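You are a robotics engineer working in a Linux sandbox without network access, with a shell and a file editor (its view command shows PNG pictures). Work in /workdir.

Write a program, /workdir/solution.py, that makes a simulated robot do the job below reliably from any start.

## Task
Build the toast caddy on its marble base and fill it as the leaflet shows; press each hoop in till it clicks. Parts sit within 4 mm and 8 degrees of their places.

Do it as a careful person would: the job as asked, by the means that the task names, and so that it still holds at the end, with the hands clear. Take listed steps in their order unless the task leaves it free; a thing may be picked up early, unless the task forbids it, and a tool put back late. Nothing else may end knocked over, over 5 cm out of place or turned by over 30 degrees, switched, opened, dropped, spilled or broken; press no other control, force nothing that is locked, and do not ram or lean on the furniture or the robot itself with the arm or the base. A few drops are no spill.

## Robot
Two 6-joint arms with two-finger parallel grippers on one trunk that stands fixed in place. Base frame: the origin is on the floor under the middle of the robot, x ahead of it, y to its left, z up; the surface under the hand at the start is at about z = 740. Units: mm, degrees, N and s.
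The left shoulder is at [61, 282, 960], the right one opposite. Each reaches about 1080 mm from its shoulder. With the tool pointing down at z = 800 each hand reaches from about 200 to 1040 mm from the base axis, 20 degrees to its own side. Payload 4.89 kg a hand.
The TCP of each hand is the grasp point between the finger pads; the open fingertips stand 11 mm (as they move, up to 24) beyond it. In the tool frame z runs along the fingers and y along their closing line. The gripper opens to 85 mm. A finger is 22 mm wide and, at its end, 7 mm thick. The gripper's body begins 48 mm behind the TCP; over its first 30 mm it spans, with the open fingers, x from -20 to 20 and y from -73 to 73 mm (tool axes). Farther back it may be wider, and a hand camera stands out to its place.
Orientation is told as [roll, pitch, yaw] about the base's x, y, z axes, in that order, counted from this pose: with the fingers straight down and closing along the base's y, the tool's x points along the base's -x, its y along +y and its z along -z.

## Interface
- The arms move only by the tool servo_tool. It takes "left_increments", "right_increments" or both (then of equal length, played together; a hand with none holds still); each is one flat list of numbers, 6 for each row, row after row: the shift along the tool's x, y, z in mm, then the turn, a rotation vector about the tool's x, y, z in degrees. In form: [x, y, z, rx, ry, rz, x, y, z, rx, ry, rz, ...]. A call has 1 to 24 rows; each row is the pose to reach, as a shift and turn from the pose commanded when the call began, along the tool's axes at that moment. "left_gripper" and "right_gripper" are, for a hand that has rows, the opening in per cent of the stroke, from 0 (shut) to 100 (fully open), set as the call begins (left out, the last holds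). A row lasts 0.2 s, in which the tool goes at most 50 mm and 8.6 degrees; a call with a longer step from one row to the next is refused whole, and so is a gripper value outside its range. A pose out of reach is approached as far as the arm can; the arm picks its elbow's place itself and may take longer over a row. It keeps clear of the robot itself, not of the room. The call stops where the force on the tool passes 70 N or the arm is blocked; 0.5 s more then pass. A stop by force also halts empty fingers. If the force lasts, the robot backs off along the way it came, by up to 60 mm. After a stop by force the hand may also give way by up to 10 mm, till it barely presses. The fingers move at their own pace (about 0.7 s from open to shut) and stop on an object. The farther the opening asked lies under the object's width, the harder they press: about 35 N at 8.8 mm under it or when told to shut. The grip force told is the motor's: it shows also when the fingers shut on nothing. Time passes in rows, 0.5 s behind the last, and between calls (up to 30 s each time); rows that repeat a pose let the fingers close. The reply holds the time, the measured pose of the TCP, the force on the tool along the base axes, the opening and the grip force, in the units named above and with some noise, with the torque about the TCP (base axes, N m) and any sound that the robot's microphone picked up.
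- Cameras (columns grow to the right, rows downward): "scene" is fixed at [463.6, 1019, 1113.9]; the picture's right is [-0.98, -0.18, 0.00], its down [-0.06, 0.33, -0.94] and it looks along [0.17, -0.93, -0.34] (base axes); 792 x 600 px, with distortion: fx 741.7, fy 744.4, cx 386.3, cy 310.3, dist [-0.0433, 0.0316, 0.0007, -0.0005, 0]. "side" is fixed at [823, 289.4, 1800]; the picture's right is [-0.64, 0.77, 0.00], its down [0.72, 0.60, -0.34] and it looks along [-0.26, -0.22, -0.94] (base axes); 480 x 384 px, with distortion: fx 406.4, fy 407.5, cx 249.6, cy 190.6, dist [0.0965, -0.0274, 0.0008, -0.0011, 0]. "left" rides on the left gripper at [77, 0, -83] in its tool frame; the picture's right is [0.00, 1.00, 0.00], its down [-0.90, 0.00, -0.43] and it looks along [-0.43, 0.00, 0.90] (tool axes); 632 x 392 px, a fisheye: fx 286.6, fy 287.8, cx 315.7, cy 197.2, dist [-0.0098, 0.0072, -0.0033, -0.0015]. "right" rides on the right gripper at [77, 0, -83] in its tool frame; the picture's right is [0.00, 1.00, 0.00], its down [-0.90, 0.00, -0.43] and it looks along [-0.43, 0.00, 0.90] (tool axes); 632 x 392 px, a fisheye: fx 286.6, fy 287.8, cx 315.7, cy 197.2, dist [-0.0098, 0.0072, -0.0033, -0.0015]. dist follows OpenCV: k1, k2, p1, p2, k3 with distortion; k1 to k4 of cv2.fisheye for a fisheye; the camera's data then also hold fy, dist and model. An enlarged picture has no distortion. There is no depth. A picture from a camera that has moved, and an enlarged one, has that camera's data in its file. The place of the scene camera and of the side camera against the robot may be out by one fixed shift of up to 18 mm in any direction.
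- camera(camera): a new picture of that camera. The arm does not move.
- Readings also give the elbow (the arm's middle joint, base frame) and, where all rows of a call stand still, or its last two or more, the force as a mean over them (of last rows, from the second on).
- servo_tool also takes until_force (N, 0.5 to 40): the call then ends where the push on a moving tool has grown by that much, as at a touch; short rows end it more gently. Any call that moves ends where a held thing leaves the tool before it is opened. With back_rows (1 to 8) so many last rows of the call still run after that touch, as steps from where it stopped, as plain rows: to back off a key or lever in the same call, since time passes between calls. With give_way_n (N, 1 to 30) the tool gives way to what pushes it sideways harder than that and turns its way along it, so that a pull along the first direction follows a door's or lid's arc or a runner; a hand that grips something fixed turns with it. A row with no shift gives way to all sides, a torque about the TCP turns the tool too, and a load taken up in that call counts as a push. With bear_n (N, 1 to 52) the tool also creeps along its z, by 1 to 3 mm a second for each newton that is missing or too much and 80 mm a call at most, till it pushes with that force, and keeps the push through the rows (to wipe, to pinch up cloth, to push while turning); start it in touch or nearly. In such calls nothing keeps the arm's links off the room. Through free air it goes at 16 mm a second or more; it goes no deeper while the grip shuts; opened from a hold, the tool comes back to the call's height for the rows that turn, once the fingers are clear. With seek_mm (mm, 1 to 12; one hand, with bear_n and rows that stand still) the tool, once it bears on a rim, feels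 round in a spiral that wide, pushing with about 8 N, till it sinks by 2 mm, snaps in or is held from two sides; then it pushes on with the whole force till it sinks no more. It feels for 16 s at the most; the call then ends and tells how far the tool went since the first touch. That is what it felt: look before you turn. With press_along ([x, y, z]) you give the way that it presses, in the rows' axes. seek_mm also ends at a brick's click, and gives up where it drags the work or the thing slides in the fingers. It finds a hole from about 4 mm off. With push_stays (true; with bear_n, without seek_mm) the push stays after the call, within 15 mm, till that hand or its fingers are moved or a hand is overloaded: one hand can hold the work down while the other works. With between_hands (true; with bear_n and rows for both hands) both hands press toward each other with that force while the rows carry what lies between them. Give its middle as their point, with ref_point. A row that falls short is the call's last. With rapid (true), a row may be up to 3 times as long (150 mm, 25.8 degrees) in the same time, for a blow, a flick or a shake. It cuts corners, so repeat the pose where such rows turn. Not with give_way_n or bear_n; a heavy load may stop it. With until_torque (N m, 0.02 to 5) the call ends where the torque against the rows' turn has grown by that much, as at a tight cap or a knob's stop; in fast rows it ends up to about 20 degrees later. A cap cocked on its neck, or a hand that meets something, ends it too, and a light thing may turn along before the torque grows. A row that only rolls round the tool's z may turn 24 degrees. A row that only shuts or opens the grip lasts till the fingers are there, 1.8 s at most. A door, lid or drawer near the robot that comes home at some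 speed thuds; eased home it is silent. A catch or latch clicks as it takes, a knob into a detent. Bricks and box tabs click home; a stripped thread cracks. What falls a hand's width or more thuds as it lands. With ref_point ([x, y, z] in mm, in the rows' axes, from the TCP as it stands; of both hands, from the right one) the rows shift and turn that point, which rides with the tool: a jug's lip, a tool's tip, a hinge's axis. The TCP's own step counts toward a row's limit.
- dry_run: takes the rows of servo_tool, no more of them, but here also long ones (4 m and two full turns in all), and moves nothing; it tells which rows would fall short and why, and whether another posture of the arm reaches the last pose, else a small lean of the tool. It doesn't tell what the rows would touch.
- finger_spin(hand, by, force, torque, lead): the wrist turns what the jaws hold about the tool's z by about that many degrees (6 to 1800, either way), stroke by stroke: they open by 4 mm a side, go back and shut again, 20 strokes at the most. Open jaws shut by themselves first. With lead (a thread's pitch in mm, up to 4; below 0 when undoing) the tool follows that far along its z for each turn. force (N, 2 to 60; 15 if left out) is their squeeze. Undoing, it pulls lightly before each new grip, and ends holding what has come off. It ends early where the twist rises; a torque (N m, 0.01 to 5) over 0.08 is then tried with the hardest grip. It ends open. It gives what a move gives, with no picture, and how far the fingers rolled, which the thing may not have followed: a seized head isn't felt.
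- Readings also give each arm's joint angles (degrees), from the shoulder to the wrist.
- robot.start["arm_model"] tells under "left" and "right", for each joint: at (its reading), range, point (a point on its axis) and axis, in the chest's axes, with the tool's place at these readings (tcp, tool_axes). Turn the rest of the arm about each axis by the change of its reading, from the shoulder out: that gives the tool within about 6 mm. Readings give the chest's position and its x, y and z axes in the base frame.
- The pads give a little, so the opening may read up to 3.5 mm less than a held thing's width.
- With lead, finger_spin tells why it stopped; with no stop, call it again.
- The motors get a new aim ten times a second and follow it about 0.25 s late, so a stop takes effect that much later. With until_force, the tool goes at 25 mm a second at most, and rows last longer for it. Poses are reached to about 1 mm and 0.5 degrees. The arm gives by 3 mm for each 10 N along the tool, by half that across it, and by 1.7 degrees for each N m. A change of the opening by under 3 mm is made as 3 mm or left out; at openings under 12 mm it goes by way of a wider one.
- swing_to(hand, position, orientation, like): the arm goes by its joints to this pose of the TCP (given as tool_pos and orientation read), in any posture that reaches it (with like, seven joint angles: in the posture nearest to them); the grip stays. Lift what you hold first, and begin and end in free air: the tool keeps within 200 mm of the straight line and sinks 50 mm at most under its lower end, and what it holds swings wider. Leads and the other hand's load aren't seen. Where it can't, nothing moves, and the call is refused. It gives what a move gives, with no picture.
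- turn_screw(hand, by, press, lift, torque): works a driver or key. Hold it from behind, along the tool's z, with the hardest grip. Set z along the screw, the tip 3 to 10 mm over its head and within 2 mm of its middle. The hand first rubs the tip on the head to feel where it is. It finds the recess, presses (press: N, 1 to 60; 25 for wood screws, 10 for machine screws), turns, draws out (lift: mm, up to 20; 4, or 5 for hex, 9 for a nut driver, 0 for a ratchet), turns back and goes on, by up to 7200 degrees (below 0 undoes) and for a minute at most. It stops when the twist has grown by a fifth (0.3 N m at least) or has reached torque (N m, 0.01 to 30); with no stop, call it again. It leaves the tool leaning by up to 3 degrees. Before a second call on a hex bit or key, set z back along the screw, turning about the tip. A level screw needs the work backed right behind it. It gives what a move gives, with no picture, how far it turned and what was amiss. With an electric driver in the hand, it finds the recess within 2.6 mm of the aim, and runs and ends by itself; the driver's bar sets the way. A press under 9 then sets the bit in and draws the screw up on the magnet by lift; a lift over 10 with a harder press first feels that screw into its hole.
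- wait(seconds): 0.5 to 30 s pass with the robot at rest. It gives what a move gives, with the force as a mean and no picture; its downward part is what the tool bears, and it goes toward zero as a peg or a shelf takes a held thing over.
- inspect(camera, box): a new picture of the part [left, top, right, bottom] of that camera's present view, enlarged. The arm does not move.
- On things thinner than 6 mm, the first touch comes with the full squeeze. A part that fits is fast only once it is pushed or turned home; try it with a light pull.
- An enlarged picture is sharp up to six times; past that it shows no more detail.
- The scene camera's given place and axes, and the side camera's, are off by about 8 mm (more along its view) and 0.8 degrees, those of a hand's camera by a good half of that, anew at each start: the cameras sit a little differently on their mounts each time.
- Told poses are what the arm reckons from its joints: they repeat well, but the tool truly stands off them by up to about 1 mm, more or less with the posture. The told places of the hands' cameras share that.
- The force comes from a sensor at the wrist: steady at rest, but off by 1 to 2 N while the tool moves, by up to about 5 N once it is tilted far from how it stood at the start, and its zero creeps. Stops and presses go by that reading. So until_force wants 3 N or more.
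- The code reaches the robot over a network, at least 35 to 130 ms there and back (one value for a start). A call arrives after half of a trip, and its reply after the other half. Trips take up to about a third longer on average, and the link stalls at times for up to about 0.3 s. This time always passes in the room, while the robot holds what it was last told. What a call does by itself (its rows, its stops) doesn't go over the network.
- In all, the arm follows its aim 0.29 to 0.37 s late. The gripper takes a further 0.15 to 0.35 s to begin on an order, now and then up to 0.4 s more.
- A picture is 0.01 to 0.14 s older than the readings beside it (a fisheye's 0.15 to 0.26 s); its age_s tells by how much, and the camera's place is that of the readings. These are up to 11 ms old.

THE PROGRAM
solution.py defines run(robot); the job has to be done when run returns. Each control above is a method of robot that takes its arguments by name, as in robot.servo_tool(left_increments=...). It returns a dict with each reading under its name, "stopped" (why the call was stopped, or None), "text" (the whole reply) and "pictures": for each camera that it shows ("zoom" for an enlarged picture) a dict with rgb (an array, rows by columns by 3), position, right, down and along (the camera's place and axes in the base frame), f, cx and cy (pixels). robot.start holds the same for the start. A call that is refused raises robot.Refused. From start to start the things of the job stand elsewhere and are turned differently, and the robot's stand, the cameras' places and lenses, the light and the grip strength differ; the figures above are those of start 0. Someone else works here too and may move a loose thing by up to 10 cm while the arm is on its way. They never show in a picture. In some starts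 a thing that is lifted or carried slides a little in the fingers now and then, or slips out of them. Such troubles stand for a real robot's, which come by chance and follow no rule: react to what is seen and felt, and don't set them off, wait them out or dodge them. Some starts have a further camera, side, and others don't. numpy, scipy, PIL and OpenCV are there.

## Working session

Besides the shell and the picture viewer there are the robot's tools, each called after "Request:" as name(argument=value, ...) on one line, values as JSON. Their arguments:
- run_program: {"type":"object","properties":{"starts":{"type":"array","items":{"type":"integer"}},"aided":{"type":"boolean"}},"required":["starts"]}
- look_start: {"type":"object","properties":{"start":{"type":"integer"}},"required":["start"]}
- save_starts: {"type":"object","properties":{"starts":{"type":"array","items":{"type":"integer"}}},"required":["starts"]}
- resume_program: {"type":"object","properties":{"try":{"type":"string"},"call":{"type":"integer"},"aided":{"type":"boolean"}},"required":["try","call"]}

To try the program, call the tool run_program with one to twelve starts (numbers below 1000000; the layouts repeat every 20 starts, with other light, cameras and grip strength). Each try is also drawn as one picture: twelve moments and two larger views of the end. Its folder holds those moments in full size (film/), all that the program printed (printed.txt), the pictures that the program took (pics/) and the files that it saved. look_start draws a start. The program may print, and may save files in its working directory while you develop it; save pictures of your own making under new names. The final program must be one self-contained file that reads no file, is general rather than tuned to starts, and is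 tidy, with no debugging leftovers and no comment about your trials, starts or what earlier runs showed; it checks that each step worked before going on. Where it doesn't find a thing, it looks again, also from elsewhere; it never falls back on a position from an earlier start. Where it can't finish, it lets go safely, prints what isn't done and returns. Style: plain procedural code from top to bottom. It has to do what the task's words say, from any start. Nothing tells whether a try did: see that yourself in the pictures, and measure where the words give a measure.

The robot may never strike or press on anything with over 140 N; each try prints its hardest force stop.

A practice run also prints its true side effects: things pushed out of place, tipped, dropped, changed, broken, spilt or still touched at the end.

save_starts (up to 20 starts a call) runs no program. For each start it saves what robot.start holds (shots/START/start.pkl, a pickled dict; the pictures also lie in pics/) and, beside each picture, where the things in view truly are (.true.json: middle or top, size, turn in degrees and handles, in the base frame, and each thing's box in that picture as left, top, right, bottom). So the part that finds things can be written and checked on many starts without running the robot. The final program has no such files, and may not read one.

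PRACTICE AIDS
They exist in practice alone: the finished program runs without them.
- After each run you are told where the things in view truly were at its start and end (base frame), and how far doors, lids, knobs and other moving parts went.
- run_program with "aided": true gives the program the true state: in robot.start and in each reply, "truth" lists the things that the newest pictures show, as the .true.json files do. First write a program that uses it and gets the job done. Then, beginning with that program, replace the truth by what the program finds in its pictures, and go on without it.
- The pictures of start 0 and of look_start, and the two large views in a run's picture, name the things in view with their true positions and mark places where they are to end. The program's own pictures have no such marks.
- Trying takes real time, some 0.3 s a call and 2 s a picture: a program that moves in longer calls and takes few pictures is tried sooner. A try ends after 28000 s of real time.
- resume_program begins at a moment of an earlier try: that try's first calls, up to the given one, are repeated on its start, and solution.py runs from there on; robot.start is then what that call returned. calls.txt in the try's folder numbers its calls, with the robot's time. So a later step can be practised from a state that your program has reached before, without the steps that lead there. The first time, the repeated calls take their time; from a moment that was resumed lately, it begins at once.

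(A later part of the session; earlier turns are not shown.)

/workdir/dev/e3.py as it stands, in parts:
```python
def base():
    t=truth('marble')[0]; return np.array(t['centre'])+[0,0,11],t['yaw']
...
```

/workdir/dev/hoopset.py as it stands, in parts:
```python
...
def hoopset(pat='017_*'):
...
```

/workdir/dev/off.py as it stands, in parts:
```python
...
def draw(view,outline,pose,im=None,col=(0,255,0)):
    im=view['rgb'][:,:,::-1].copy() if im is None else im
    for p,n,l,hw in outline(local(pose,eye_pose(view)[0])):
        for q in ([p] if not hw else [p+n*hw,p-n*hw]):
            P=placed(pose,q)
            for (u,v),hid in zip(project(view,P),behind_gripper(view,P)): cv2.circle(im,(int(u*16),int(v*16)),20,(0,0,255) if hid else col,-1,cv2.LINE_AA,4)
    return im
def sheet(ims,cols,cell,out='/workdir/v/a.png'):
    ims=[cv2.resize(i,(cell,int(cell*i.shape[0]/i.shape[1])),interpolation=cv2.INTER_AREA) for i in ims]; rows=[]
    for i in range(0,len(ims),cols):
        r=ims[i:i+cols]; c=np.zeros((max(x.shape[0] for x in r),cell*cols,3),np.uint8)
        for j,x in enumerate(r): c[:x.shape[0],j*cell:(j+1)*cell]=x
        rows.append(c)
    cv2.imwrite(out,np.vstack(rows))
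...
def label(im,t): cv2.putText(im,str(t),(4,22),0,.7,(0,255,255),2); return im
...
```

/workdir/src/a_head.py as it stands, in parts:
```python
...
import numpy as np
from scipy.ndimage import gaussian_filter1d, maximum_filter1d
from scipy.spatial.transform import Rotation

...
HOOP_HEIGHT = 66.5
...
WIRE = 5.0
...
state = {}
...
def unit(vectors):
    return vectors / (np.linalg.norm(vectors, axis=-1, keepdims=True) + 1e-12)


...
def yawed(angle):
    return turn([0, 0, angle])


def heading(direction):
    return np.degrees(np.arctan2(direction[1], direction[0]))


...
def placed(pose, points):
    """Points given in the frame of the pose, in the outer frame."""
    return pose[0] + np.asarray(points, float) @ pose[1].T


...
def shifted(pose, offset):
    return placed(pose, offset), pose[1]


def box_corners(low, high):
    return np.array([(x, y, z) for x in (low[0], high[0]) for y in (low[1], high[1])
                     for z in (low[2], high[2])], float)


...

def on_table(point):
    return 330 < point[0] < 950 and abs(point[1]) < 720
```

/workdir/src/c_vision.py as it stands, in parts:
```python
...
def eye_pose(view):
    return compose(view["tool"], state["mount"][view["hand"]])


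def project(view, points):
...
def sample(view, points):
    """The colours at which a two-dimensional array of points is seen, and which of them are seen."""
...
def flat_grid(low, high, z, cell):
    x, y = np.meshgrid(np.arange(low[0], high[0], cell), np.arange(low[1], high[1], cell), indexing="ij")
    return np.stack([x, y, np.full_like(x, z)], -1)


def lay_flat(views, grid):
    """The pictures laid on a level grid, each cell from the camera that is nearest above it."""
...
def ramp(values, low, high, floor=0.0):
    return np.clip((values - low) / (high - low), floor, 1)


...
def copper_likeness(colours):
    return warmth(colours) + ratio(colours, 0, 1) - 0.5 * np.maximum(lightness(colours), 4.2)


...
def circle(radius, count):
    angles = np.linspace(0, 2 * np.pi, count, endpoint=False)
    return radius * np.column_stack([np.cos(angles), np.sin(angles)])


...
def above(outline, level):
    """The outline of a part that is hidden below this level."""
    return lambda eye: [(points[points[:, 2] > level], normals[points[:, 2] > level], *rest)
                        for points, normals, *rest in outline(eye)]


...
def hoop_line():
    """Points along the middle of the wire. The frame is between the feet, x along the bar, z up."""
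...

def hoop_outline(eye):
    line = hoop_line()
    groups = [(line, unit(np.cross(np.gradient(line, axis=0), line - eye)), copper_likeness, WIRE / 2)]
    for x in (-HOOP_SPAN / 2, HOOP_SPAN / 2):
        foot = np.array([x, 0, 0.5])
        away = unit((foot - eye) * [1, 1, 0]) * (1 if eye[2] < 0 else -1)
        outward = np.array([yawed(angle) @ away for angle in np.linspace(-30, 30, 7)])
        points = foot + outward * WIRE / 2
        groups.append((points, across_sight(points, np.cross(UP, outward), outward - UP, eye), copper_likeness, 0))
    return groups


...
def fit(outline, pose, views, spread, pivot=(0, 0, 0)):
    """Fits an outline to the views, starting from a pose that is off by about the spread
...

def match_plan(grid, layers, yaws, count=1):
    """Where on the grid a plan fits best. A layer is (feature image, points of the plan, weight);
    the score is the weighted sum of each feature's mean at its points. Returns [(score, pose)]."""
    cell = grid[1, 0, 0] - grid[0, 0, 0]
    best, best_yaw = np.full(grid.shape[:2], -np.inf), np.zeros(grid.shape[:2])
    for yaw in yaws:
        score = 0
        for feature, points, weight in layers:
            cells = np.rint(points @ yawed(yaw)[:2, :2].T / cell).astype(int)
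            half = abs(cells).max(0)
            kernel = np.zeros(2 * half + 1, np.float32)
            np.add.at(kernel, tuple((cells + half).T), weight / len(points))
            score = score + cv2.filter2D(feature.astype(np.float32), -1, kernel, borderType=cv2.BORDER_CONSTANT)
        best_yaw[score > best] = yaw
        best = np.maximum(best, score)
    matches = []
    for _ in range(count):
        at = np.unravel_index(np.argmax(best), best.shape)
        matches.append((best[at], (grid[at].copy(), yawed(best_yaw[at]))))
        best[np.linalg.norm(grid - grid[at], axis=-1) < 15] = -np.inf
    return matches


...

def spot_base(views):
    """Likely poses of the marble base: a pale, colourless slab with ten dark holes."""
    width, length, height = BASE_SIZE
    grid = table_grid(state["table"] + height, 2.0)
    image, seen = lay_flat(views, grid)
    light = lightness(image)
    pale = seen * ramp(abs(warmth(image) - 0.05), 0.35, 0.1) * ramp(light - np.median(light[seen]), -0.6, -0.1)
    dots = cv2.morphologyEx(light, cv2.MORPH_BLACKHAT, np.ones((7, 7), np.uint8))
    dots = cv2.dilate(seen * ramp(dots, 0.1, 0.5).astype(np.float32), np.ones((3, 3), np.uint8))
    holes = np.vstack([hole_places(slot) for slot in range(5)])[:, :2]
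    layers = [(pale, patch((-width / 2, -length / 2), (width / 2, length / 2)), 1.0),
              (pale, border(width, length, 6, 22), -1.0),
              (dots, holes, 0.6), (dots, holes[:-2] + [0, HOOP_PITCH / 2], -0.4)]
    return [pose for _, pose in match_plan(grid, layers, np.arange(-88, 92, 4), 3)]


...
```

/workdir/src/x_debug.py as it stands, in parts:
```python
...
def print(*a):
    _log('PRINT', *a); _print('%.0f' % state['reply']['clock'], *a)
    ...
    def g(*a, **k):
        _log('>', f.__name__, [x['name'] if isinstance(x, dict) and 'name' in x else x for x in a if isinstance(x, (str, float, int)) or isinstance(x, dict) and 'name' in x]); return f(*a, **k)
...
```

View /workdir/v/a.png

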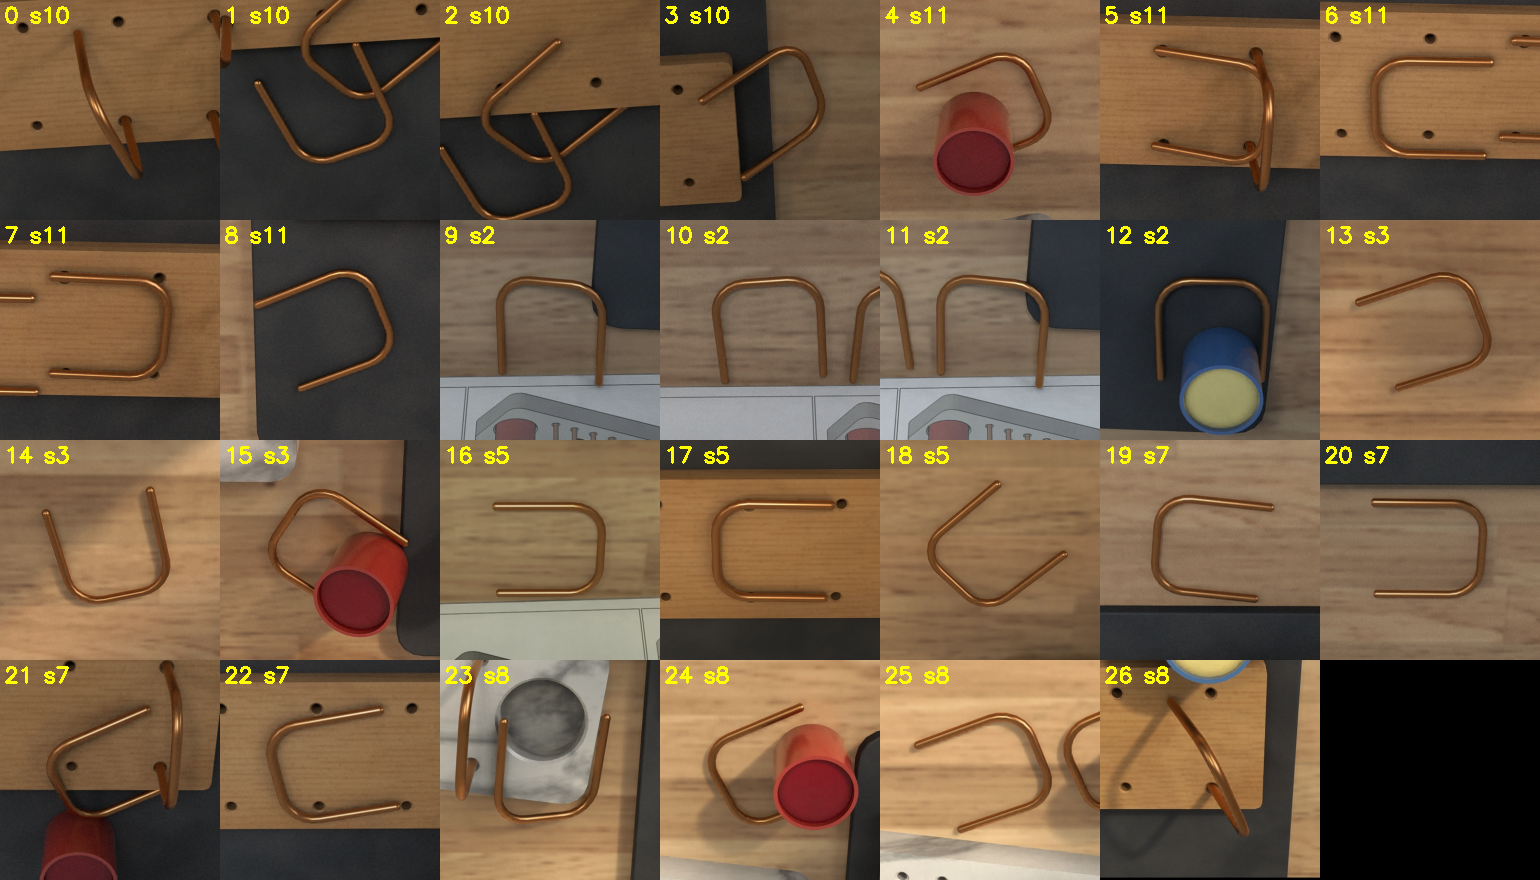

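```bash
cd /workdir && cat >> src/c_vision.py <<'EOF'


def wire_strength(image, width):
    """How much each pixel looks like the middle of a copper wire that is so many pixels wide."""
    feature = copper_likeness(cv2.GaussianBlur(image, (0, 0), width / 6))
    reach = int(2 * width)
    u, v = np.mgrid[-reach:reach + 1, -reach:reach + 1] / width
    strength = np.zeros_like(feature)
    for cosine, sine in circle(1, 16)[:8]:
        bands = [np.exp(-((u * cosine + v * sine - side) / 0.35) ** 2 - (v * cosine - u * sine) ** 2)
                 for side in (-0.95, 0, 0.95)]
        left, middle, right = (cv2.filter2D(feature, -1, band / band.sum()) for band in bands)
        strength = np.maximum(strength, middle - np.maximum(left, right))
    return np.sqrt(ramp(strength, 0.01, 0.25))


def spot_hoops(view, known):
    """Places, with their merits, where a hoop may lie that is not among the known ones."""
    grid = flat_grid((250, -700), (980, 720), state["table"] + 12, 1.5)
    image, seen = lay_flat([view], grid)
    wire = seen * wire_strength(image, WIRE / 1.5)
    eye = eye_pose(view)[0]
    for point in wire_points(known):
        shadow = eye + (point - eye) * (grid[0, 0, 2] - eye[2]) / (point[2] - eye[2])
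        cv2.circle(wire, np.rint((shadow - grid[0, 0])[1::-1] / 1.5).astype(int).tolist(), 3, 0, -1)
    plan = hoop_line()[:, ::2] - [0, HOOP_HEIGHT / 2]
    layers = [(cv2.dilate(wire, np.ones((2, 2), np.uint8)), plan, 1.0),
              (wire, np.vstack([0.7 * plan, 1.3 * plan]), -0.7)]
    return [(merit, pose[0]) for merit, pose in match_plan(grid, layers, np.arange(0, 360, 8), 3, 60)]


def triangle_frames(corners):
    x = unit(corners[:, 1] - corners[:, 0])
    z = unit(np.cross(x, corners[:, 2] - corners[:, 0]))
    return np.stack([x, np.cross(z, x), z], -1)


def triangle_sides(corners):
    return np.linalg.norm(corners - np.roll(corners, 1, axis=1), axis=-1)


def solve_hoop(views, near, known):
    """Poses of a hoop that run through places where all views show wire, the best first.
    Each guess lays three points of the hoop on three such places that are as far apart."""
    cell = 2.0
    grids = np.stack([flat_grid(near - 70, near + 70, state["table"] + z, cell) for z in np.arange(-2, 110, cell)], 2)
    places = grids.reshape(len(grids), -1, 3)
    strengths = []
    for view in views:
        width = WIRE * view["f"] / np.linalg.norm(near - eye_pose(view)[0])
        strength, seen = sample(dict(view, image=wire_strength(view["image"], width)), places)
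        strengths.append((strength * seen).reshape(grids.shape[:3]))
    volume = np.sort(strengths, axis=0)[:2].mean(0)
    if known:
        volume[cKDTree(wire_points(known)).query(grids, distance_upper_bound=5.0)[0] < 5.0] = 0
    cloud = grids.reshape(-1, 3)[np.argsort(-volume.ravel())[:700]]
    random, line = np.random.default_rng(0), hoop_line()
    models = line[random.integers(len(line), size=(60000, 3))]
    triangles = cloud[random.integers(len(cloud), size=(60000, 3))]
    triangles = triangles[triangle_sides(triangles).min(1) > 25]
    models = models[cKDTree(triangle_sides(models)).query(triangle_sides(triangles))[1]]
    rotations = triangle_frames(triangles) @ triangle_frames(models).transpose(0, 2, 1)
    positions = triangles.mean(1) - np.einsum("nij,nj->ni", rotations, models.mean(1))
    points = positions[:, None] + line[::2] @ rotations.transpose(0, 2, 1)
    merits = map_coordinates(volume, np.moveaxis(points - grids[0, 0, 0], -1, 0) / cell, order=1).mean(1)
    return [(positions[i], rotations[i]) for i in np.argsort(-merits)[:4]]
EOF
python3 - <<'EOF'
p='/workdir/src/c_vision.py'; s=open(p).read()
s=s.replace('def match_plan(grid, layers, yaws, count=1):','def match_plan(grid, layers, yaws, count=1, apart=15):').replace('axis=-1) < 15] = -np.inf','axis=-1) < apart] = -np.inf')
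s=s.replace('''def hoop_outline(eye):''','''def wire_points(hoops):
    return np.reshape([placed(pose, hoop_line()) for pose in hoops], (-1, 3))


def hoop_outline(eye):''')
open(p,'w').write(s)
p='/workdir/src/a_head.py'; s=open(p).read()
s=s.replace('from scipy.ndimage import gaussian_filter1d, maximum_filter1d\n','from scipy.ndimage import gaussian_filter1d, map_coordinates, maximum_filter1d\nfrom scipy.spatial import cKDTree\n')
open(p,'w').write(s)
EOF
cat > dev/t_hoop.py <<'EOF'
__name__='x'
exec(open('/workdir/dev/hoopset.py').read())
ims=[]
for k,(run,O,V,c,yaw,tilt,S) in enumerate(hoopset()):
    t0=time.time()
    standing=[]
    for slot in range(-2,3):
        pose,s=fit(above(hoop_outline,16),shifted(state['stand'],(0,slot*50,-14)),[S],(1,1,.3,5,.5,1.5),(0,0,7))
        if s>.55: standing.append(pose)
    known=standing+[shifted(state['base'],(0,(s-2)*24,-16)) for s in state['hoops']]
    txt=''
    for o in O:
        sp=spot_hoops(o,known); txt+=' ['+' '.join('%.2f%s'%(m,'*' if np.linalg.norm((p-c)[:2])<25 else '') for m,p in sp)+']'
    t1=time.time()
    near=np.append(c[:2]+[6,-5],755); R=[]
    for q in solve_hoop(V,near,known):
        for _ in range(2): q,s=fit(hoop_outline,q,V,(1.5,1.5,1.5,3,3,3),(0,0,35))
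        R.append((s,q))
    s,q=max(R,key=lambda r:r[0]); P=placed(q,box_corners((-32.5,-2.5,0),(32.5,2.5,66.5)))
    print(k,run,len(standing),txt,'| sup',' '.join('%.2f'%r[0] for r in R),(P.mean(0)-c).round(1),'%.1f %.1f'%(t1-t0,time.time()-t1))
    v=V[1]; im=draw(v,hoop_outline,q); p=project(v,c); r=int(62*v['f']/330); x,y=p.astype(int); im=cv2.copyMakeBorder(im,r,r,r,r,0)[y:y+2*r,x:x+2*r]
    ims.append(label(cv2.resize(im,(220,220),interpolation=cv2.INTER_AREA),'%d %.2f'%(k,s)))
sheet(ims,7,220)
EOF
python3 dev/t_hoop.py
```

```text
0 10 3  [0.57 0.55 0.53] [0.52 0.51 0.51] [0.66 0.59 0.56] | sup 0.88 0.88 0.88 0.87 [-0.3 -0.2 -0.3] 6.0 1.5
1 10 1  [0.57 0.56 0.56] [0.71* 0.53 0.52] [0.65 0.60 0.55] | sup 0.99 0.99 0.98 0.98 [-0.  -0.5  0.3] 5.8 1.5
2 10 1  [0.57 0.56 0.56] [0.71 0.53 0.52] [0.65 0.60 0.55] | sup 0.94 0.94 0.95 0.95 [ 43.9 -23.3  -4.7] 6.0 1.5
3 10 0  [0.56 0.56 0.54] [0.72 0.58 0.52] [0.68 0.59 0.51] | sup 0.99 0.99 0.99 0.99 [-0.1 -0.3 -0.4] 5.8 1.4
4 11 3  [0.81* 0.59 0.56] [0.78* 0.47 0.44] [0.71* 0.62 0.55] | sup 0.88 0.88 0.88 0.88 [-0.2 -0.  -0.4] 6.0 1.5
5 11 2  [0.81 0.59 0.59*] [0.78 0.47* 0.47] [0.72 0.63 0.55] | sup 0.91 0.91 0.91 0.91 [ 0.1 -0.1 -1.3] 6.0 1.5
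6 11 1  [0.84 0.81* 0.69] [0.87* 0.79 0.76] [0.71 0.64 0.58] | sup 0.99 0.99 0.99 0.99 [-0.1 -0.3  0.1] 5.7 1.4
7 11 1  [0.84 0.81 0.69*] [0.87 0.79* 0.76] [0.71 0.64 0.58*] | sup 1.00 1.00 1.00 1.00 [-0.2 -0.6 -0.2] 5.8 1.5
8 11 0  [0.91* 0.86 0.81] [0.78 0.75 0.70] [0.70 0.63 0.55] | sup 1.00 1.00 1.00 1.00 [-0.1 -0.1 -1.1] 6.0 1.3
9 2 2  [0.68* 0.39 0.36] [0.34 0.34 0.34] [0.80* 0.55 0.52] | sup 1.00 1.00 1.00 1.00 [0.2 0.1 0.3] 6.0 1.5
10 2 1  [0.57 0.41 0.38] [0.63* 0.37 0.36] [0.92* 0.75 0.55] | sup 0.97 0.98 0.97 0.98 [ 0.4 -0.1  2. ] 5.9 1.4
11 2 1  [0.57* 0.41 0.38] [0.63 0.37 0.36] [0.92 0.75* 0.55] | sup 1.00 1.00 1.00 1.00 [ 1.1  0.4 -0. ] 5.9 1.6
12 2 0  [0.85* 0.61 0.42] [0.84* 0.69 0.40] [0.91 0.74 0.67*] | sup 0.85 0.85 0.85 0.85 [0.6 1.  0.6] 5.9 1.4
13 3 2  [0.96* 0.54 0.53] [0.90* 0.46 0.42] [0.95* 0.65 0.64] | sup 1.00 1.00 1.00 1.00 [ 0.2 -0.4 -0. ] 6.0 1.4
14 3 1  [0.97 0.57 0.54] [0.92* 0.87 0.43] [0.97* 0.96 0.66] | sup 1.00 1.00 1.00 1.00 [ 0.1 -0.1  0.6] 5.9 1.4
15 3 0  [0.96 0.54 0.54] [0.91 0.90 0.44] [0.97 0.96 0.67*] | sup 0.85 0.85 0.85 0.85 [-0.4  0.4  0.5] 6.0 1.5
16 5 3  [0.46 0.45 0.44] [0.47 0.47 0.45] [0.95* 0.57 0.56] | sup 1.00 1.00 1.00 1.00 [ 0.5 -0.4  0.7] 6.0 1.4
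17 5 2  [0.67* 0.48 0.43] [0.50 0.47 0.46*] [0.67* 0.63 0.59] | sup 0.99 0.99 0.99 0.99 [0.3 0.8 2.2] 6.1 1.5
18 5 1  [0.82* 0.59 0.46] [0.93* 0.50 0.50] [0.85* 0.64 0.59] | sup 1.00 1.00 1.00 1.00 [0.3 0.5 1.5] 6.1 1.6
19 7 3  [0.97* 0.56 0.53] [0.75* 0.48 0.41] [0.91* 0.66 0.55] | sup 0.99 0.99 0.99 0.99 [-0.7 -0.4  0.5] 6.4 1.4
20 7 2  [0.97 0.83* 0.57] [0.78 0.61* 0.50] [0.89 0.65 0.54] | sup 1.00 1.00 1.00 1.00 [-0.1 -0.7  0.5] 6.4 1.6
21 7 1  [0.98 0.85 0.58] [0.77 0.58 0.49] [0.89 0.65 0.55] | sup 0.94 0.94 0.94 0.94 [-0.1  0.  -0.1] 6.7 1.6
22 7 0  [0.97 0.81 0.61*] [0.75 0.73* 0.59] [0.92 0.64 0.57] | sup 1.00 1.00 1.00 1.00 [-0.8  0.6  1.1] 6.5 1.6
23 8 3  [0.67* 0.63 0.55] [0.70* 0.44 0.43] [0.67 0.62 0.59] | sup 0.88 0.88 0.88 0.88 [0.2 0.3 0.1] 6.8 1.6
24 8 2  [0.81* 0.70 0.62] [0.71 0.56* 0.49] [0.84* 0.65 0.63] | sup 0.88 0.88 0.87 0.88 [0.1 0.2 1.5] 6.5 1.6
25 8 1  [0.97* 0.82 0.65] [0.97* 0.73 0.58] [0.95* 0.84 0.67] | sup 1.00 1.00 1.00 1.00 [ 0.4 -0.5  0.7] 6.5 1.7
26 8 0  [0.97 0.80 0.67] [0.96 0.73 0.58] [0.96 0.83 0.68] | sup 0.85 0.85 0.85 0.85 [0.3 0.  0.8] 6.4 1.6
```

```bash
cd /workdir && python3 - <<'EOF'
p='/workdir/src/c_vision.py'; s=open(p).read()
old=s[s.index('def wire_strength'):s.index('def triangle_frames')]
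new='''def wire_strength(image, width):
    """For eight directions, how much each pixel looks like the middle of a copper wire so many pixels wide."""
    feature = copper_likeness(cv2.GaussianBlur(image, (0, 0), width / 6))
    reach = int(2 * width)
    u, v = np.mgrid[-reach:reach + 1, -reach:reach + 1] / width
    strengths = []
    for cosine, sine in circle(1, 16)[:8]:
        bands = [np.exp(-((v * cosine - u * sine - side) / 0.35) ** 2 - (u * cosine + v * sine) ** 2)
                 for side in (-0.95, 0, 0.95)]
        left, middle, right = (cv2.filter2D(feature, -1, band / band.sum()) for band in bands)
        strengths.append(middle - np.maximum(left, right))
    return np.sqrt(ramp(np.array(strengths), 0.01, 0.25))


def spot_hoops(view, known):
    """Places, with their merits, where a hoop may lie that is not among the known ones."""
    cell, margin = 1.5, 32
    grid = table_grid(state["table"] + 12, cell)
    image, seen = lay_flat([view], grid)
    free = (seen & on_table(grid)).astype(np.uint8)
    eye = eye_pose(view)[0]
    for point in wire_points(known):
        shadow = eye + (point - eye) * (grid[0, 0, 2] - eye[2]) / (point[2] - eye[2])
        cv2.circle(free, np.rint((shadow - grid[0, 0])[1::-1] / cell).astype(int).tolist(), 3, 0, -1)
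    wire = free * wire_strength(image, WIRE / cell)
    wire = np.pad(maximum_filter(wire - wire.min(0), (1, 3, 3)), ((0, 0), (margin, margin), (margin, margin)))
    best = np.zeros(free.shape)
    for yaw in range(0, 360, 8):
        plan = (hoop_line()[::2, [0, 2, 1]] - [0, HOOP_HEIGHT / 2, 0]) @ yawed(yaw).T
        directions = np.rint(heading(np.gradient(plan, axis=0).T) / 22.5).astype(int) % 8
        cells = np.rint(plan / cell).astype(int) + margin
        best = np.maximum(best, sum(wire[direction, i:i + len(best), j:j + best.shape[1]]
                                    for direction, (i, j, _) in zip(directions, cells)) / len(plan))
    return [(merit, grid[at]) for merit, at in peaks(best, grid, 2, 60)]


'''
s=s.replace(old,new)
s=s.replace('image=wire_strength(view["image"], width)), places)','image=wire_strength(view["image"], width).max(0)), places)')
old=s[s.index('    matches = []\n'):s.index('def spot_base')]
new='''    return [(score, (grid[at].copy(), yawed(best_yaw[at]))) for score, at in peaks(best, grid, count, 15)]


def table_grid(z, cell):
    return flat_grid((250, -700), (980, 720), z, cell)


'''
s=s.replace(old,new)
s=s.replace('def match_plan(grid, layers, yaws, count=1, apart=15):','''def peaks(scores, grid, count, apart):
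    """The highest scores that lie apart from each other, with their cells."""
    for _ in range(count):
        at = np.unravel_index(np.argmax(scores), scores.shape)
        yield scores[at], at
        scores = np.where(np.linalg.norm(grid - grid[at], axis=-1) < apart, -np.inf, scores)


def match_plan(grid, layers, yaws, count=1):''')
open(p,'w').write(s)
p='/workdir/src/a_head.py'; s=open(p).read()
s=s.replace('map_coordinates, maximum_filter1d','map_coordinates, maximum_filter, maximum_filter1d')
s=s[:s.index('def on_table')]+'''def on_table(points):
    """Which points are on the open table, and not behind the foot of the leaflet that stands beyond the base."""
    x, y, _ = np.moveaxis(points, -1, 0)
    base_x, base_y, _ = state["base"][0]
    return (x > 250) & (x < 960) & (abs(y) < 720) & ((x < base_x + 235) | (abs(y - base_y) > 270))
'''
s=s.replace('** 2.3\n\n\n\n','** 2.3\n\n\n')
open(p,'w').write(s)
EOF
sed -i 's/^    for q in solve_hoop(V,near,known):/    print(k,run,len(standing),txt,"%.1f"%(t1-t0)); continue\n&/; s/^sheet(ims.*//' dev/t_hoop.py; python3 dev/t_hoop.py
```

```text
0 10 3  [0.61 0.59] [0.53 0.53] [0.72 0.62] 2.3
1 10 1  [0.60 0.58] [0.80* 0.58] [0.70 0.60] 2.2
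2 10 1  [0.60 0.58] [0.80 0.58] [0.70 0.60] 2.2
3 10 0  [0.59 0.59] [0.80 0.58] [0.73 0.59] 2.2
4 11 3  [0.84* 0.63] [0.81* 0.48] [0.78* 0.67] 2.3
5 11 2  [0.83 0.59*] [0.80 0.53*] [0.78 0.68] 2.2
6 11 1  [0.86* 0.84] [0.91* 0.82] [0.78 0.69] 2.1
7 11 1  [0.86 0.84] [0.91 0.82*] [0.78 0.69] 2.2
8 11 0  [0.94* 0.90] [0.83 0.78] [0.77 0.69] 2.4
9 2 2  [0.78* 0.44] [0.39 0.35] [0.87* 0.60] 2.2
10 2 1  [0.65 0.44] [0.70* 0.37] [0.94* 0.79] 2.2
11 2 1  [0.65* 0.44] [0.70 0.37] [0.94 0.79*] 2.2
12 2 0  [0.88* 0.65] [0.87* 0.75] [0.94 0.79] 2.2
13 3 2  [1.00* 0.58] [0.93* 0.50] [0.99* 0.68] 2.3
14 3 1  [1.00 0.61] [0.96* 0.91] [1.00* 1.00] 2.2
15 3 0  [0.99 0.60] [0.95 0.93] [1.00 1.00] 2.1
16 5 3  [0.51 0.46] [0.52 0.51] [0.98* 0.60] 2.2
17 5 2  [0.74* 0.53] [0.61 0.55*] [0.72* 0.67] 2.1
18 5 1  [0.86* 0.69] [0.97* 0.62] [0.89* 0.72] 2.1
19 7 3  [0.99* 0.64] [0.80* 0.51] [0.95* 0.67] 2.1
20 7 2  [0.99 0.86*] [0.80 0.67*] [0.94 0.66] 2.0
21 7 1  [1.00 0.88] [0.81 0.62] [0.94 0.67] 2.0
22 7 0  [0.99 0.83] [0.78 0.75*] [0.96 0.66] 2.0
23 8 3  [0.87* 0.61] [0.80* 0.49] [0.68 0.66] 2.1
24 8 2  [0.88 0.86*] [0.84 0.55*] [0.90* 0.68] 2.2
25 8 1  [0.99* 0.84] [0.99* 0.84] [0.98* 0.90] 2.1
26 8 0  [1.00 0.86] [0.98 0.84] [0.99 0.89] 2.1
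```

```bash
cd /workdir && cat > dev/t_hoop2.py <<'EOF'
__name__='x'
exec(open('/workdir/dev/hoopset.py').read())
ims=[]
for k,(run,O,V,c,yaw,tilt,S) in enumerate(hoopset()):
    if k not in (2,21): continue
    for o in (O[0],O[2]):
        grid=flat_grid((400,-250),(980,600),752,1.2); im,seen=lay_flat([o],grid); w=wire_strength(im,5/1.2).max(0)*seen
        a=np.clip(im,0,255).astype(np.uint8)[:,:,::-1].copy()
        for m,p in spot_hoops(o,[]): cv2.circle(a,(int((p[1]+250)/1.2),int((p[0]-400)/1.2)),30,(0,255,0),1)
        if o is O[0] or k==2: ims+= [a,cv2.cvtColor((w*255).astype(np.uint8),8)]
sheet(ims,2,708)
EOF
python3 dev/t_hoop2.py
```

```text
(no output)
```

View /workdir/v/a.png

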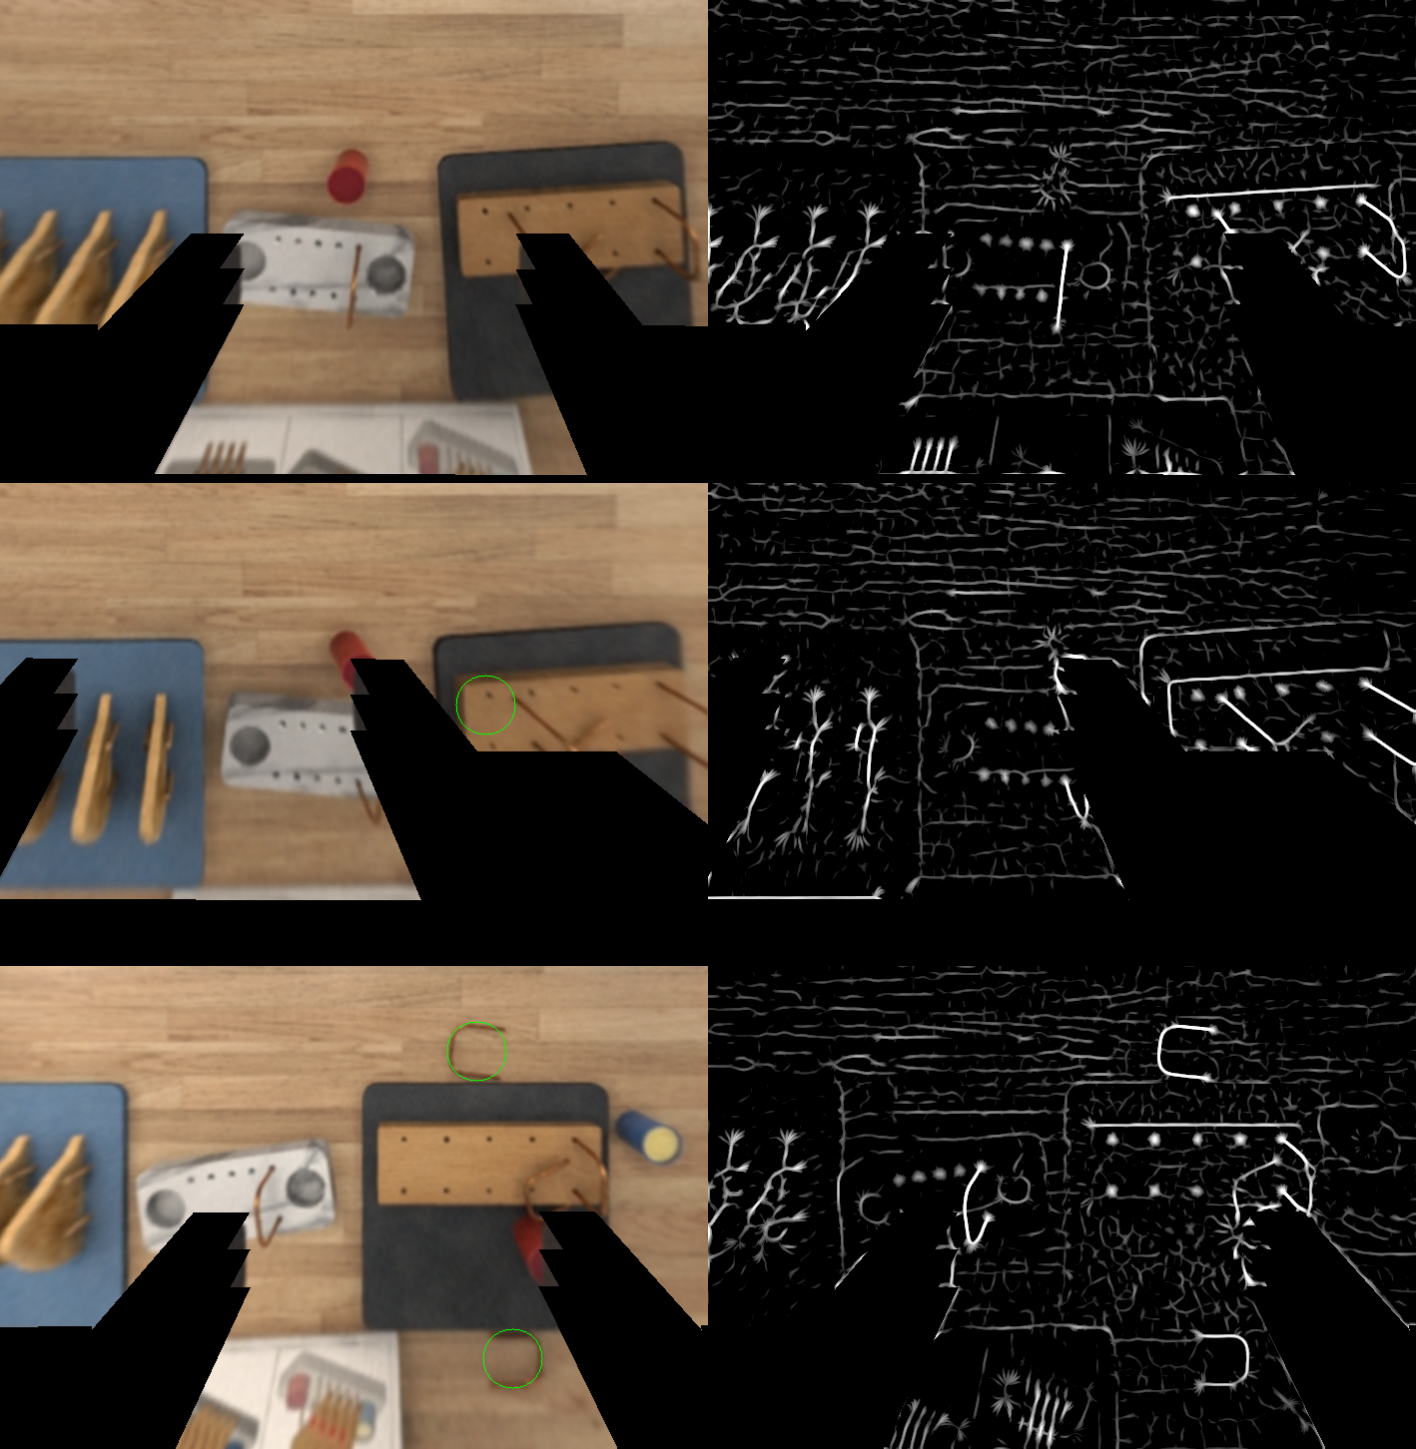

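```bash
cd /workdir && python3 - <<'EOF'
p='/workdir/src/c_vision.py'; s=open(p).read()
s=s.replace('''    wire = np.pad(maximum_filter(wire - wire.min(0), (1, 3, 3)), ((0, 0), (margin, margin), (margin, margin)))
''','''    wire = maximum_filter(wire, (1, 3, 3)) - 2 * np.array([cv2.blur(layer, (25, 25)) for layer in wire])
    wire = np.pad(wire, ((0, 0), (margin, margin), (margin, margin)))
''')
open(p,'w').write(s)
EOF
python3 dev/t_hoop.py
```

```text
0 10 3  [0.51 0.48] [0.42 0.42] [0.59 0.50] 2.6
1 10 1  [0.51 0.47] [0.64* 0.47] [0.58 0.49] 2.3
2 10 1  [0.51 0.47] [0.64 0.47] [0.58 0.49] 2.2
3 10 0  [0.50 0.48] [0.64 0.48] [0.61 0.48] 2.2
4 11 3  [0.67* 0.51] [0.65* 0.38] [0.62* 0.56] 2.2
5 11 2  [0.66 0.49*] [0.65 0.43*] [0.62 0.57] 2.2
6 11 1  [0.69* 0.67] [0.74* 0.67] [0.61 0.56] 2.3
7 11 1  [0.69 0.67] [0.74 0.67*] [0.61 0.56] 2.5
8 11 0  [0.79* 0.72] [0.66 0.63] [0.62 0.57] 2.4
9 2 2  [0.62* 0.35] [0.31 0.30] [0.73* 0.49] 2.3
10 2 1  [0.49 0.35] [0.58* 0.31] [0.76* 0.64] 2.3
11 2 1  [0.49* 0.35] [0.58 0.31] [0.76 0.64*] 2.3
12 2 0  [0.71* 0.49] [0.71* 0.63] [0.78 0.64] 2.3
13 3 2  [0.78* 0.46] [0.73* 0.38] [0.76* 0.54] 2.3
14 3 1  [0.78 0.53] [0.78* 0.71] [0.80* 0.77] 2.6
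15 3 0  [0.77 0.48] [0.78 0.73] [0.80 0.77] 2.3
16 5 3  [0.40 0.38] [0.43 0.40] [0.80* 0.50] 2.3
17 5 2  [0.54* 0.40] [0.48 0.40] [0.53* 0.53] 2.4
18 5 1  [0.66* 0.53] [0.75* 0.48] [0.71* 0.54] 2.5
19 7 3  [0.80* 0.51] [0.66* 0.41] [0.79* 0.55] 2.4
20 7 2  [0.80 0.72*] [0.67 0.57*] [0.78 0.55] 2.3
21 7 1  [0.79 0.74] [0.67 0.51] [0.77 0.56] 2.3
22 7 0  [0.80 0.70] [0.64 0.63*] [0.79 0.55] 2.3
23 8 3  [0.67* 0.49] [0.63* 0.42] [0.55 0.52] 2.4
24 8 2  [0.70 0.69*] [0.67 0.43*] [0.71* 0.56] 2.4
25 8 1  [0.77* 0.66] [0.78* 0.66] [0.77* 0.69] 2.5
26 8 0  [0.77 0.67] [0.77 0.66] [0.77 0.68] 2.5
```

```bash
cd /workdir && for r in 015_start1 015_start15 015_start9 017_start2; do grep -A22 "does not go in" runs/$r/log.txt | grep "measure_in\|until_force\|does not" | cut -c1-190; echo; done; grep -B7 "does not go in" runs/017_start2/log.txt | cut -c1-190; grep -h -A8 "measure_in_hand hoop" runs/015_start0/log.txt | grep servo | cut -c1-230 | head -12
```

```text
 153.4 #96 PRINT hoop 3: the hoop does not go in
 164.2 #102   servo left 18 {'until_force': 5.0} [652.5, -17.8, 844.5] [-0.6, 0.0, 2.2] F [0.2, 0.2, -0.1] w 4.7 31.5   
 164.2 #104 FIT46 measure_in_hand hoop_outline [36, 37] sup 0.66 [653.5, -17.6, 769.6] [-0.2, -0.2, 2.7] delta [0.7, 0.1, -0.0] [0.0, -0.5, 0.1] ERR [0.4, 0.6, -0.2] true yaw 2.0 tilt 1
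 169.3 #107   servo left 8 {'until_force': 5.0} [652.0, -16.7, 822.6] [-0.6, 0.1, 2.2] F [0.0, 0.0, 1.5] w 4.7 31.6 stopped in row 8 (left hand): the force on the tool changed by as much as 

 154.1 #93 PRINT hoop 3: the hoop does not go in
 165.2 #99   servo left 18 {'until_force': 5.0} [705.1, 95.4, 844.5] [-0.8, 0.0, -6.5] F [-0.1, 0.0, -0.4] w 4.8 25.8   
 165.2 #101 FIT43 measure_in_hand hoop_outline [31, 32] sup 0.67 [704.3, 95.0, 769.1] [-0.2, 0.5, -6.8] delta [-0.7, -0.4, 0.2] [-0.3, 0.5, -0.1] ERR [0.6, 0.1, 0.3] true yaw -7.0 tilt 1
 167.9 #102   servo left 8 {'until_force': 5.0} [705.0, 95.4, 822.2] [-0.8, 0.0, -6.5] F [-2.6, -0.5, -1.2] w 4.8 25.8 stopped in row 8 (left hand): the force on the tool changed by as much 

 314.3 #191 PRINT jam pot: the pot does not go in
 326.4 #197   servo left 21 {'until_force': 5.0} [571.2, -28.1, 815.9] [-1.2, -0.3, 72.8] F [-0.5, -1.4, -1.0] w 44.0 31.2   
 326.4 #199 FIT91 measure_in_hand pot_outline [71, 72] sup 0.75 [571.8, -27.7, 790.7] [-0.0, 0.3, 72.6] delta [-0.1, 0.1, 0.1] [0.1, 0.2, 0.0] ERR [0.8, 1.3, -0.3] true yaw 76.0 tilt 1
 328.8 #200   servo left 8 {'until_force': 5.0} [571.7, -28.4, 793.3] [-1.2, -0.4, 72.8] F [-0.4, -1.6, 0.1] w 44.0 31.7 stopped in row 8 (left hand): the force on the tool changed by as muc

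  64.8 #35 PRINT hoop 1: the hoop does not go in
  75.6 #41   servo left 18 {'until_force': 5.0} [585.3, -23.9, 844.3] [0.8, -0.2, 2.0] F [-0.4, -0.1, -0.4] w 4.8 33.5   
  75.6 #43 FIT20 measure_in_hand hoop_outline [17, 18] sup 0.74 [585.3, -23.7, 769.0] [0.1, -0.3, 2.0] delta [0.2, -0.0, -0.0] [-0.1, -0.2, 0.1] ERR [0.1, 0.3, 0.2] true yaw 2.0 tilt 0
  80.5 #46   servo left 8 {'until_force': 5.0} [583.9, -23.4, 823.1] [0.7, -0.2, 2.0] F [0.1, 0.5, 0.4] w 4.8 33.3 stopped in row 8 (left hand): the force on the tool changed by as much as w

  58.7 #31   servo right 13 {'right_gripper': 100.0} [517.7, -171.7, 936.1] [-0.3, -32.3, 64.2] F [0.3, -1.3, -0.4] w 85.2 0.0   
  58.7 #31 > line_up ['left', 'hoop 1', 23.0]
  63.0 #32   servo left 18 {'until_force': 5.0} [584.5, -22.6, 845.2] [0.3, 0.0, 3.0] F [-0.3, -0.1, 0.4] w 4.8 33.1   
  63.0 #33 FIT14 refit_base base_outline [14] sup 0.94 [586.1, -71.1, 762.2] [-0.0, -0.0, 2.1] delta [-0.4, 0.4, -0.0] [-0.0, -0.0, -0.0] ERR [0.1, -0.1, 0.2] true yaw 2.0 tilt 0
  63.0 #34 FIT15 registered base_outline [15] sup 0.93 [585.2, -70.7, 761.6] [0.0, -0.0, 1.7] delta [-0.9, 0.5, -0.6] [0.0, -0.0, -0.4] ERR [-0.8, 0.3, -0.4] true yaw 2.0 tilt 0
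  63.0 #34 FIT16 measure_in_hand hoop_outline [14, 15] sup 0.74 [584.1, -23.1, 770.0] [-0.4, 0.1, 2.9] delta [-0.2, 0.0, 0.6] [-0.5, -0.0, 0.7] ERR [0.2, 0.2, 0.2] true yaw 3.0 tilt 0
  64.8 #35   servo left 8 {'until_force': 5.0} [584.6, -22.9, 834.9] [0.3, 0.0, 2.9] F [1.0, 0.1, -1.9] w 4.8 33.4 stopped in row 5 (left hand): the force on the tool changed by as much as w
  64.8 #35 PRINT hoop 1: the hoop does not go in
  66.6 #35   servo left 3 {} [674.7, 144.2, 844.9] [-0.3, 0.4, -4.4] F [-0.2, 0.7, -0.1] w 4.8 31.5   
  67.9 #36   servo left 3 {} [673.6, 143.8, 844.7] [-0.3, 0.4, -4.4] F [-0.1, 0.3, -0.2] w 4.8 31.6   
  70.1 #37   servo left 8 {'until_force': 5.0} [673.8, 143.6, 823.2] [-0.4, 0.4, -4.3] F [0.2, 0.1, 1.7] w 4.8 31.4 stopped in row 8 (left hand): the force on the tool changed by as much as was asked; the commanded pose now li  
  71.2 #38   servo left 2 {} [674.0, 143.7, 823.1] [-0.4, 0.4, -4.3] F [-0.2, 0.6, 4.6] w 4.8 31.1   
  72.3 #39   servo left 2 {} [674.2, 143.7, 822.8] [-0.3, 0.4, -4.3] F [-0.9, 1.1, 9.2] w 4.8 31.3   
  73.5 #40   servo left 2 {} [673.8, 144.4, 821.7] [-0.3, 0.3, -4.3] F [-0.3, 3.3, 10.8] w 4.8 31.7  snap 
  75.2 #41   servo left 1 {'left_gripper': 16.5} [673.8, 144.5, 821.6] [-0.3, 0.3, -4.3] F [-0.1, 0.2, 0.4] w 14.0 0.1   
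  76.9 #42   servo left 5 {} [673.6, 143.4, 867.5] [-0.3, 0.3, -4.3] F [-0.3, 0.2, -0.1] w 14.0 0.1   
 103.0 #60   servo left 3 {} [670.8, 120.3, 844.1] [-0.4, 0.3, -4.1] F [-0.2, -0.1, 0.0] w 4.8 31.4   
 104.3 #61   servo left 3 {} [672.0, 120.4, 843.7] [-0.4, 0.3, -4.1] F [-0.6, 0.0, 0.0] w 4.8 31.8   
 106.6 #62   servo left 8 {'until_force': 5.0} [671.9, 120.4, 821.1] [-0.4, 0.3, -4.1] F [-0.4, 0.1, 0.2] w 4.8 31.9 stopped in row 8 (left hand): the force on the tool changed by as much as was asked; the commanded pose now li sn
 108.0 #63   servo left 1 {'left_gripper': 16.5} [671.9, 120.4, 821.1] [-0.4, 0.3, -4.1] F [-0.4, 0.0, 0.0] w 14.0 0.0   
```

```bash
cd /workdir && python3 - <<'EOF'
import glob,re,ast,numpy as np
np.set_printoptions(suppress=True,precision=2,linewidth=170)
R={}
for f in glob.glob('runs/015_*/log.txt'):
    for l in open(f):
        m=re.search(r'FIT\d+ (check_seat|measure_in_hand|pick|hoop_in_stand|toast_in_rack) (\w+) .*sup (\S+) .*delta (\[.*?\]) (\[.*?\]) (?:ERR (\[.*?\]))?',l)
        if m: R.setdefault((m[1],m[2]),[]).append([float(m[3])]+ast.literal_eval(m[4])+ast.literal_eval(m[5])+(ast.literal_eval(m[6]) if m[6] else [0,0,0]))
for k,v in sorted(R.items()):
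    v=np.array(v); g=v[v[:,0]>.3]
    print(k,len(v),'sup',np.percentile(v[:,0],[0,5,50]),'\n   delta max',abs(g[:,1:7]).max(0),'mean',g[:,1:4].mean(0),'ERR mean',g[:,7:].mean(0),'sd',g[:,7:].std(0))
EOF
```

```text
('check_seat', 'hoop_outline') 49 sup [0.96 0.97 0.98] 
   delta max [0.6 1.4 0.7 1.3 0.7 0.8] mean [-0.02 -0.27 -0.1 ] ERR mean [ 0.2  -0.05  0.18] sd [0.42 0.47 0.4 ]
('check_seat', 'pot_outline') 17 sup [0.87 0.89 0.93] 
   delta max [2.1 1.2 1.3 1.8 2.3 0.2] mean [ 0.3  -0.2  -0.54] ERR mean [ 0.06 -0.21 -0.48] sd [0.47 0.66 0.46]
('check_seat', 'toast_outline') 40 sup [0.79 0.83 0.88] 
   delta max [1.8 1.2 0.8 1.1 1.4 1.2] mean [-0.3   0.16  0.01] ERR mean [-0.02 -0.18  0.09] sd [0.69 0.61 0.34]
('hoop_in_stand', 'hoop_outline') 176 sup [0.03 0.05 0.09] 
   delta max [1.2 0.8 0.1 2.2 0.2 1.1] mean [-0.47  0.03 -0.05] ERR mean [-0.31 -0.15  0.22] sd [0.62 0.65 0.19]
('hoop_in_stand', 'stand_outline') 56 sup [0.88 0.91 0.96] 
   delta max [7.2 4.  0.  0.  0.  2.3] mean [ 0.6  -0.11  0.  ] ERR mean [0. 0. 0.] sd [0. 0. 0.]
('measure_in_hand', 'hoop_outline') 55 sup [0.64 0.66 0.72] 
   delta max [2.1 5.4 8.5 5.5 0.8 1.3] mean [0.78 0.35 0.25] ERR mean [0.37 0.02 0.35] sd [0.37 0.59 0.43]
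('measure_in_hand', 'pot_outline') 19 sup [0.68 0.72 0.77] 
   delta max [1.5 1.  4.3 0.7 1.8 0.1] mean [ 0.25  0.13 -1.05] ERR mean [ 0.2   0.22 -0.14] sd [0.4  0.58 0.43]
('measure_in_hand', 'toast_outline') 43 sup [0.82 0.83 0.87] 
   delta max [2.7 1.8 0.8 1.4 1.5 1.7] mean [ 0.85 -0.73  0.13] ERR mean [ 0.87 -0.45  0.25] sd [1.02 0.68 0.49]
('pick', 'hoop_outline') 51 sup [0.73 0.85 0.9 ] 
   delta max [0.8 1.6 0.  0.8 0.1 0.8] mean [-0.19  0.25  0.  ] ERR mean [-0.51  0.05  0.22] sd [0.61 0.45 0.19]
('pick', 'pot_outline') 19 sup [0.05 0.28 0.93] 
   delta max [2.3 0.9 0.2 1.9 0.4 0.3] mean [-0.27 -0.11 -0.11] ERR mean [0.19 0.22 0.35] sd [0.6  0.44 0.78]
('pick', 'toast_outline') 40 sup [0.87 0.9  0.97] 
   delta max [1.3 1.4 0.1 0.9 0.2 0.3] mean [-0.09  0.11 -0.01] ERR mean [-0.48 -0.06 -0.05] sd [0.39 0.4  0.17]
('toast_in_rack', 'toast_outline') 100 sup [0.03 0.06 0.11] 
   delta max [6.2 2.5 0.2 1.1 0.2 1.2] mean [ 2.5   0.5  -0.09] ERR mean [-0.33 -0.21 -0.01] sd [0.58 0.46 0.18]
```

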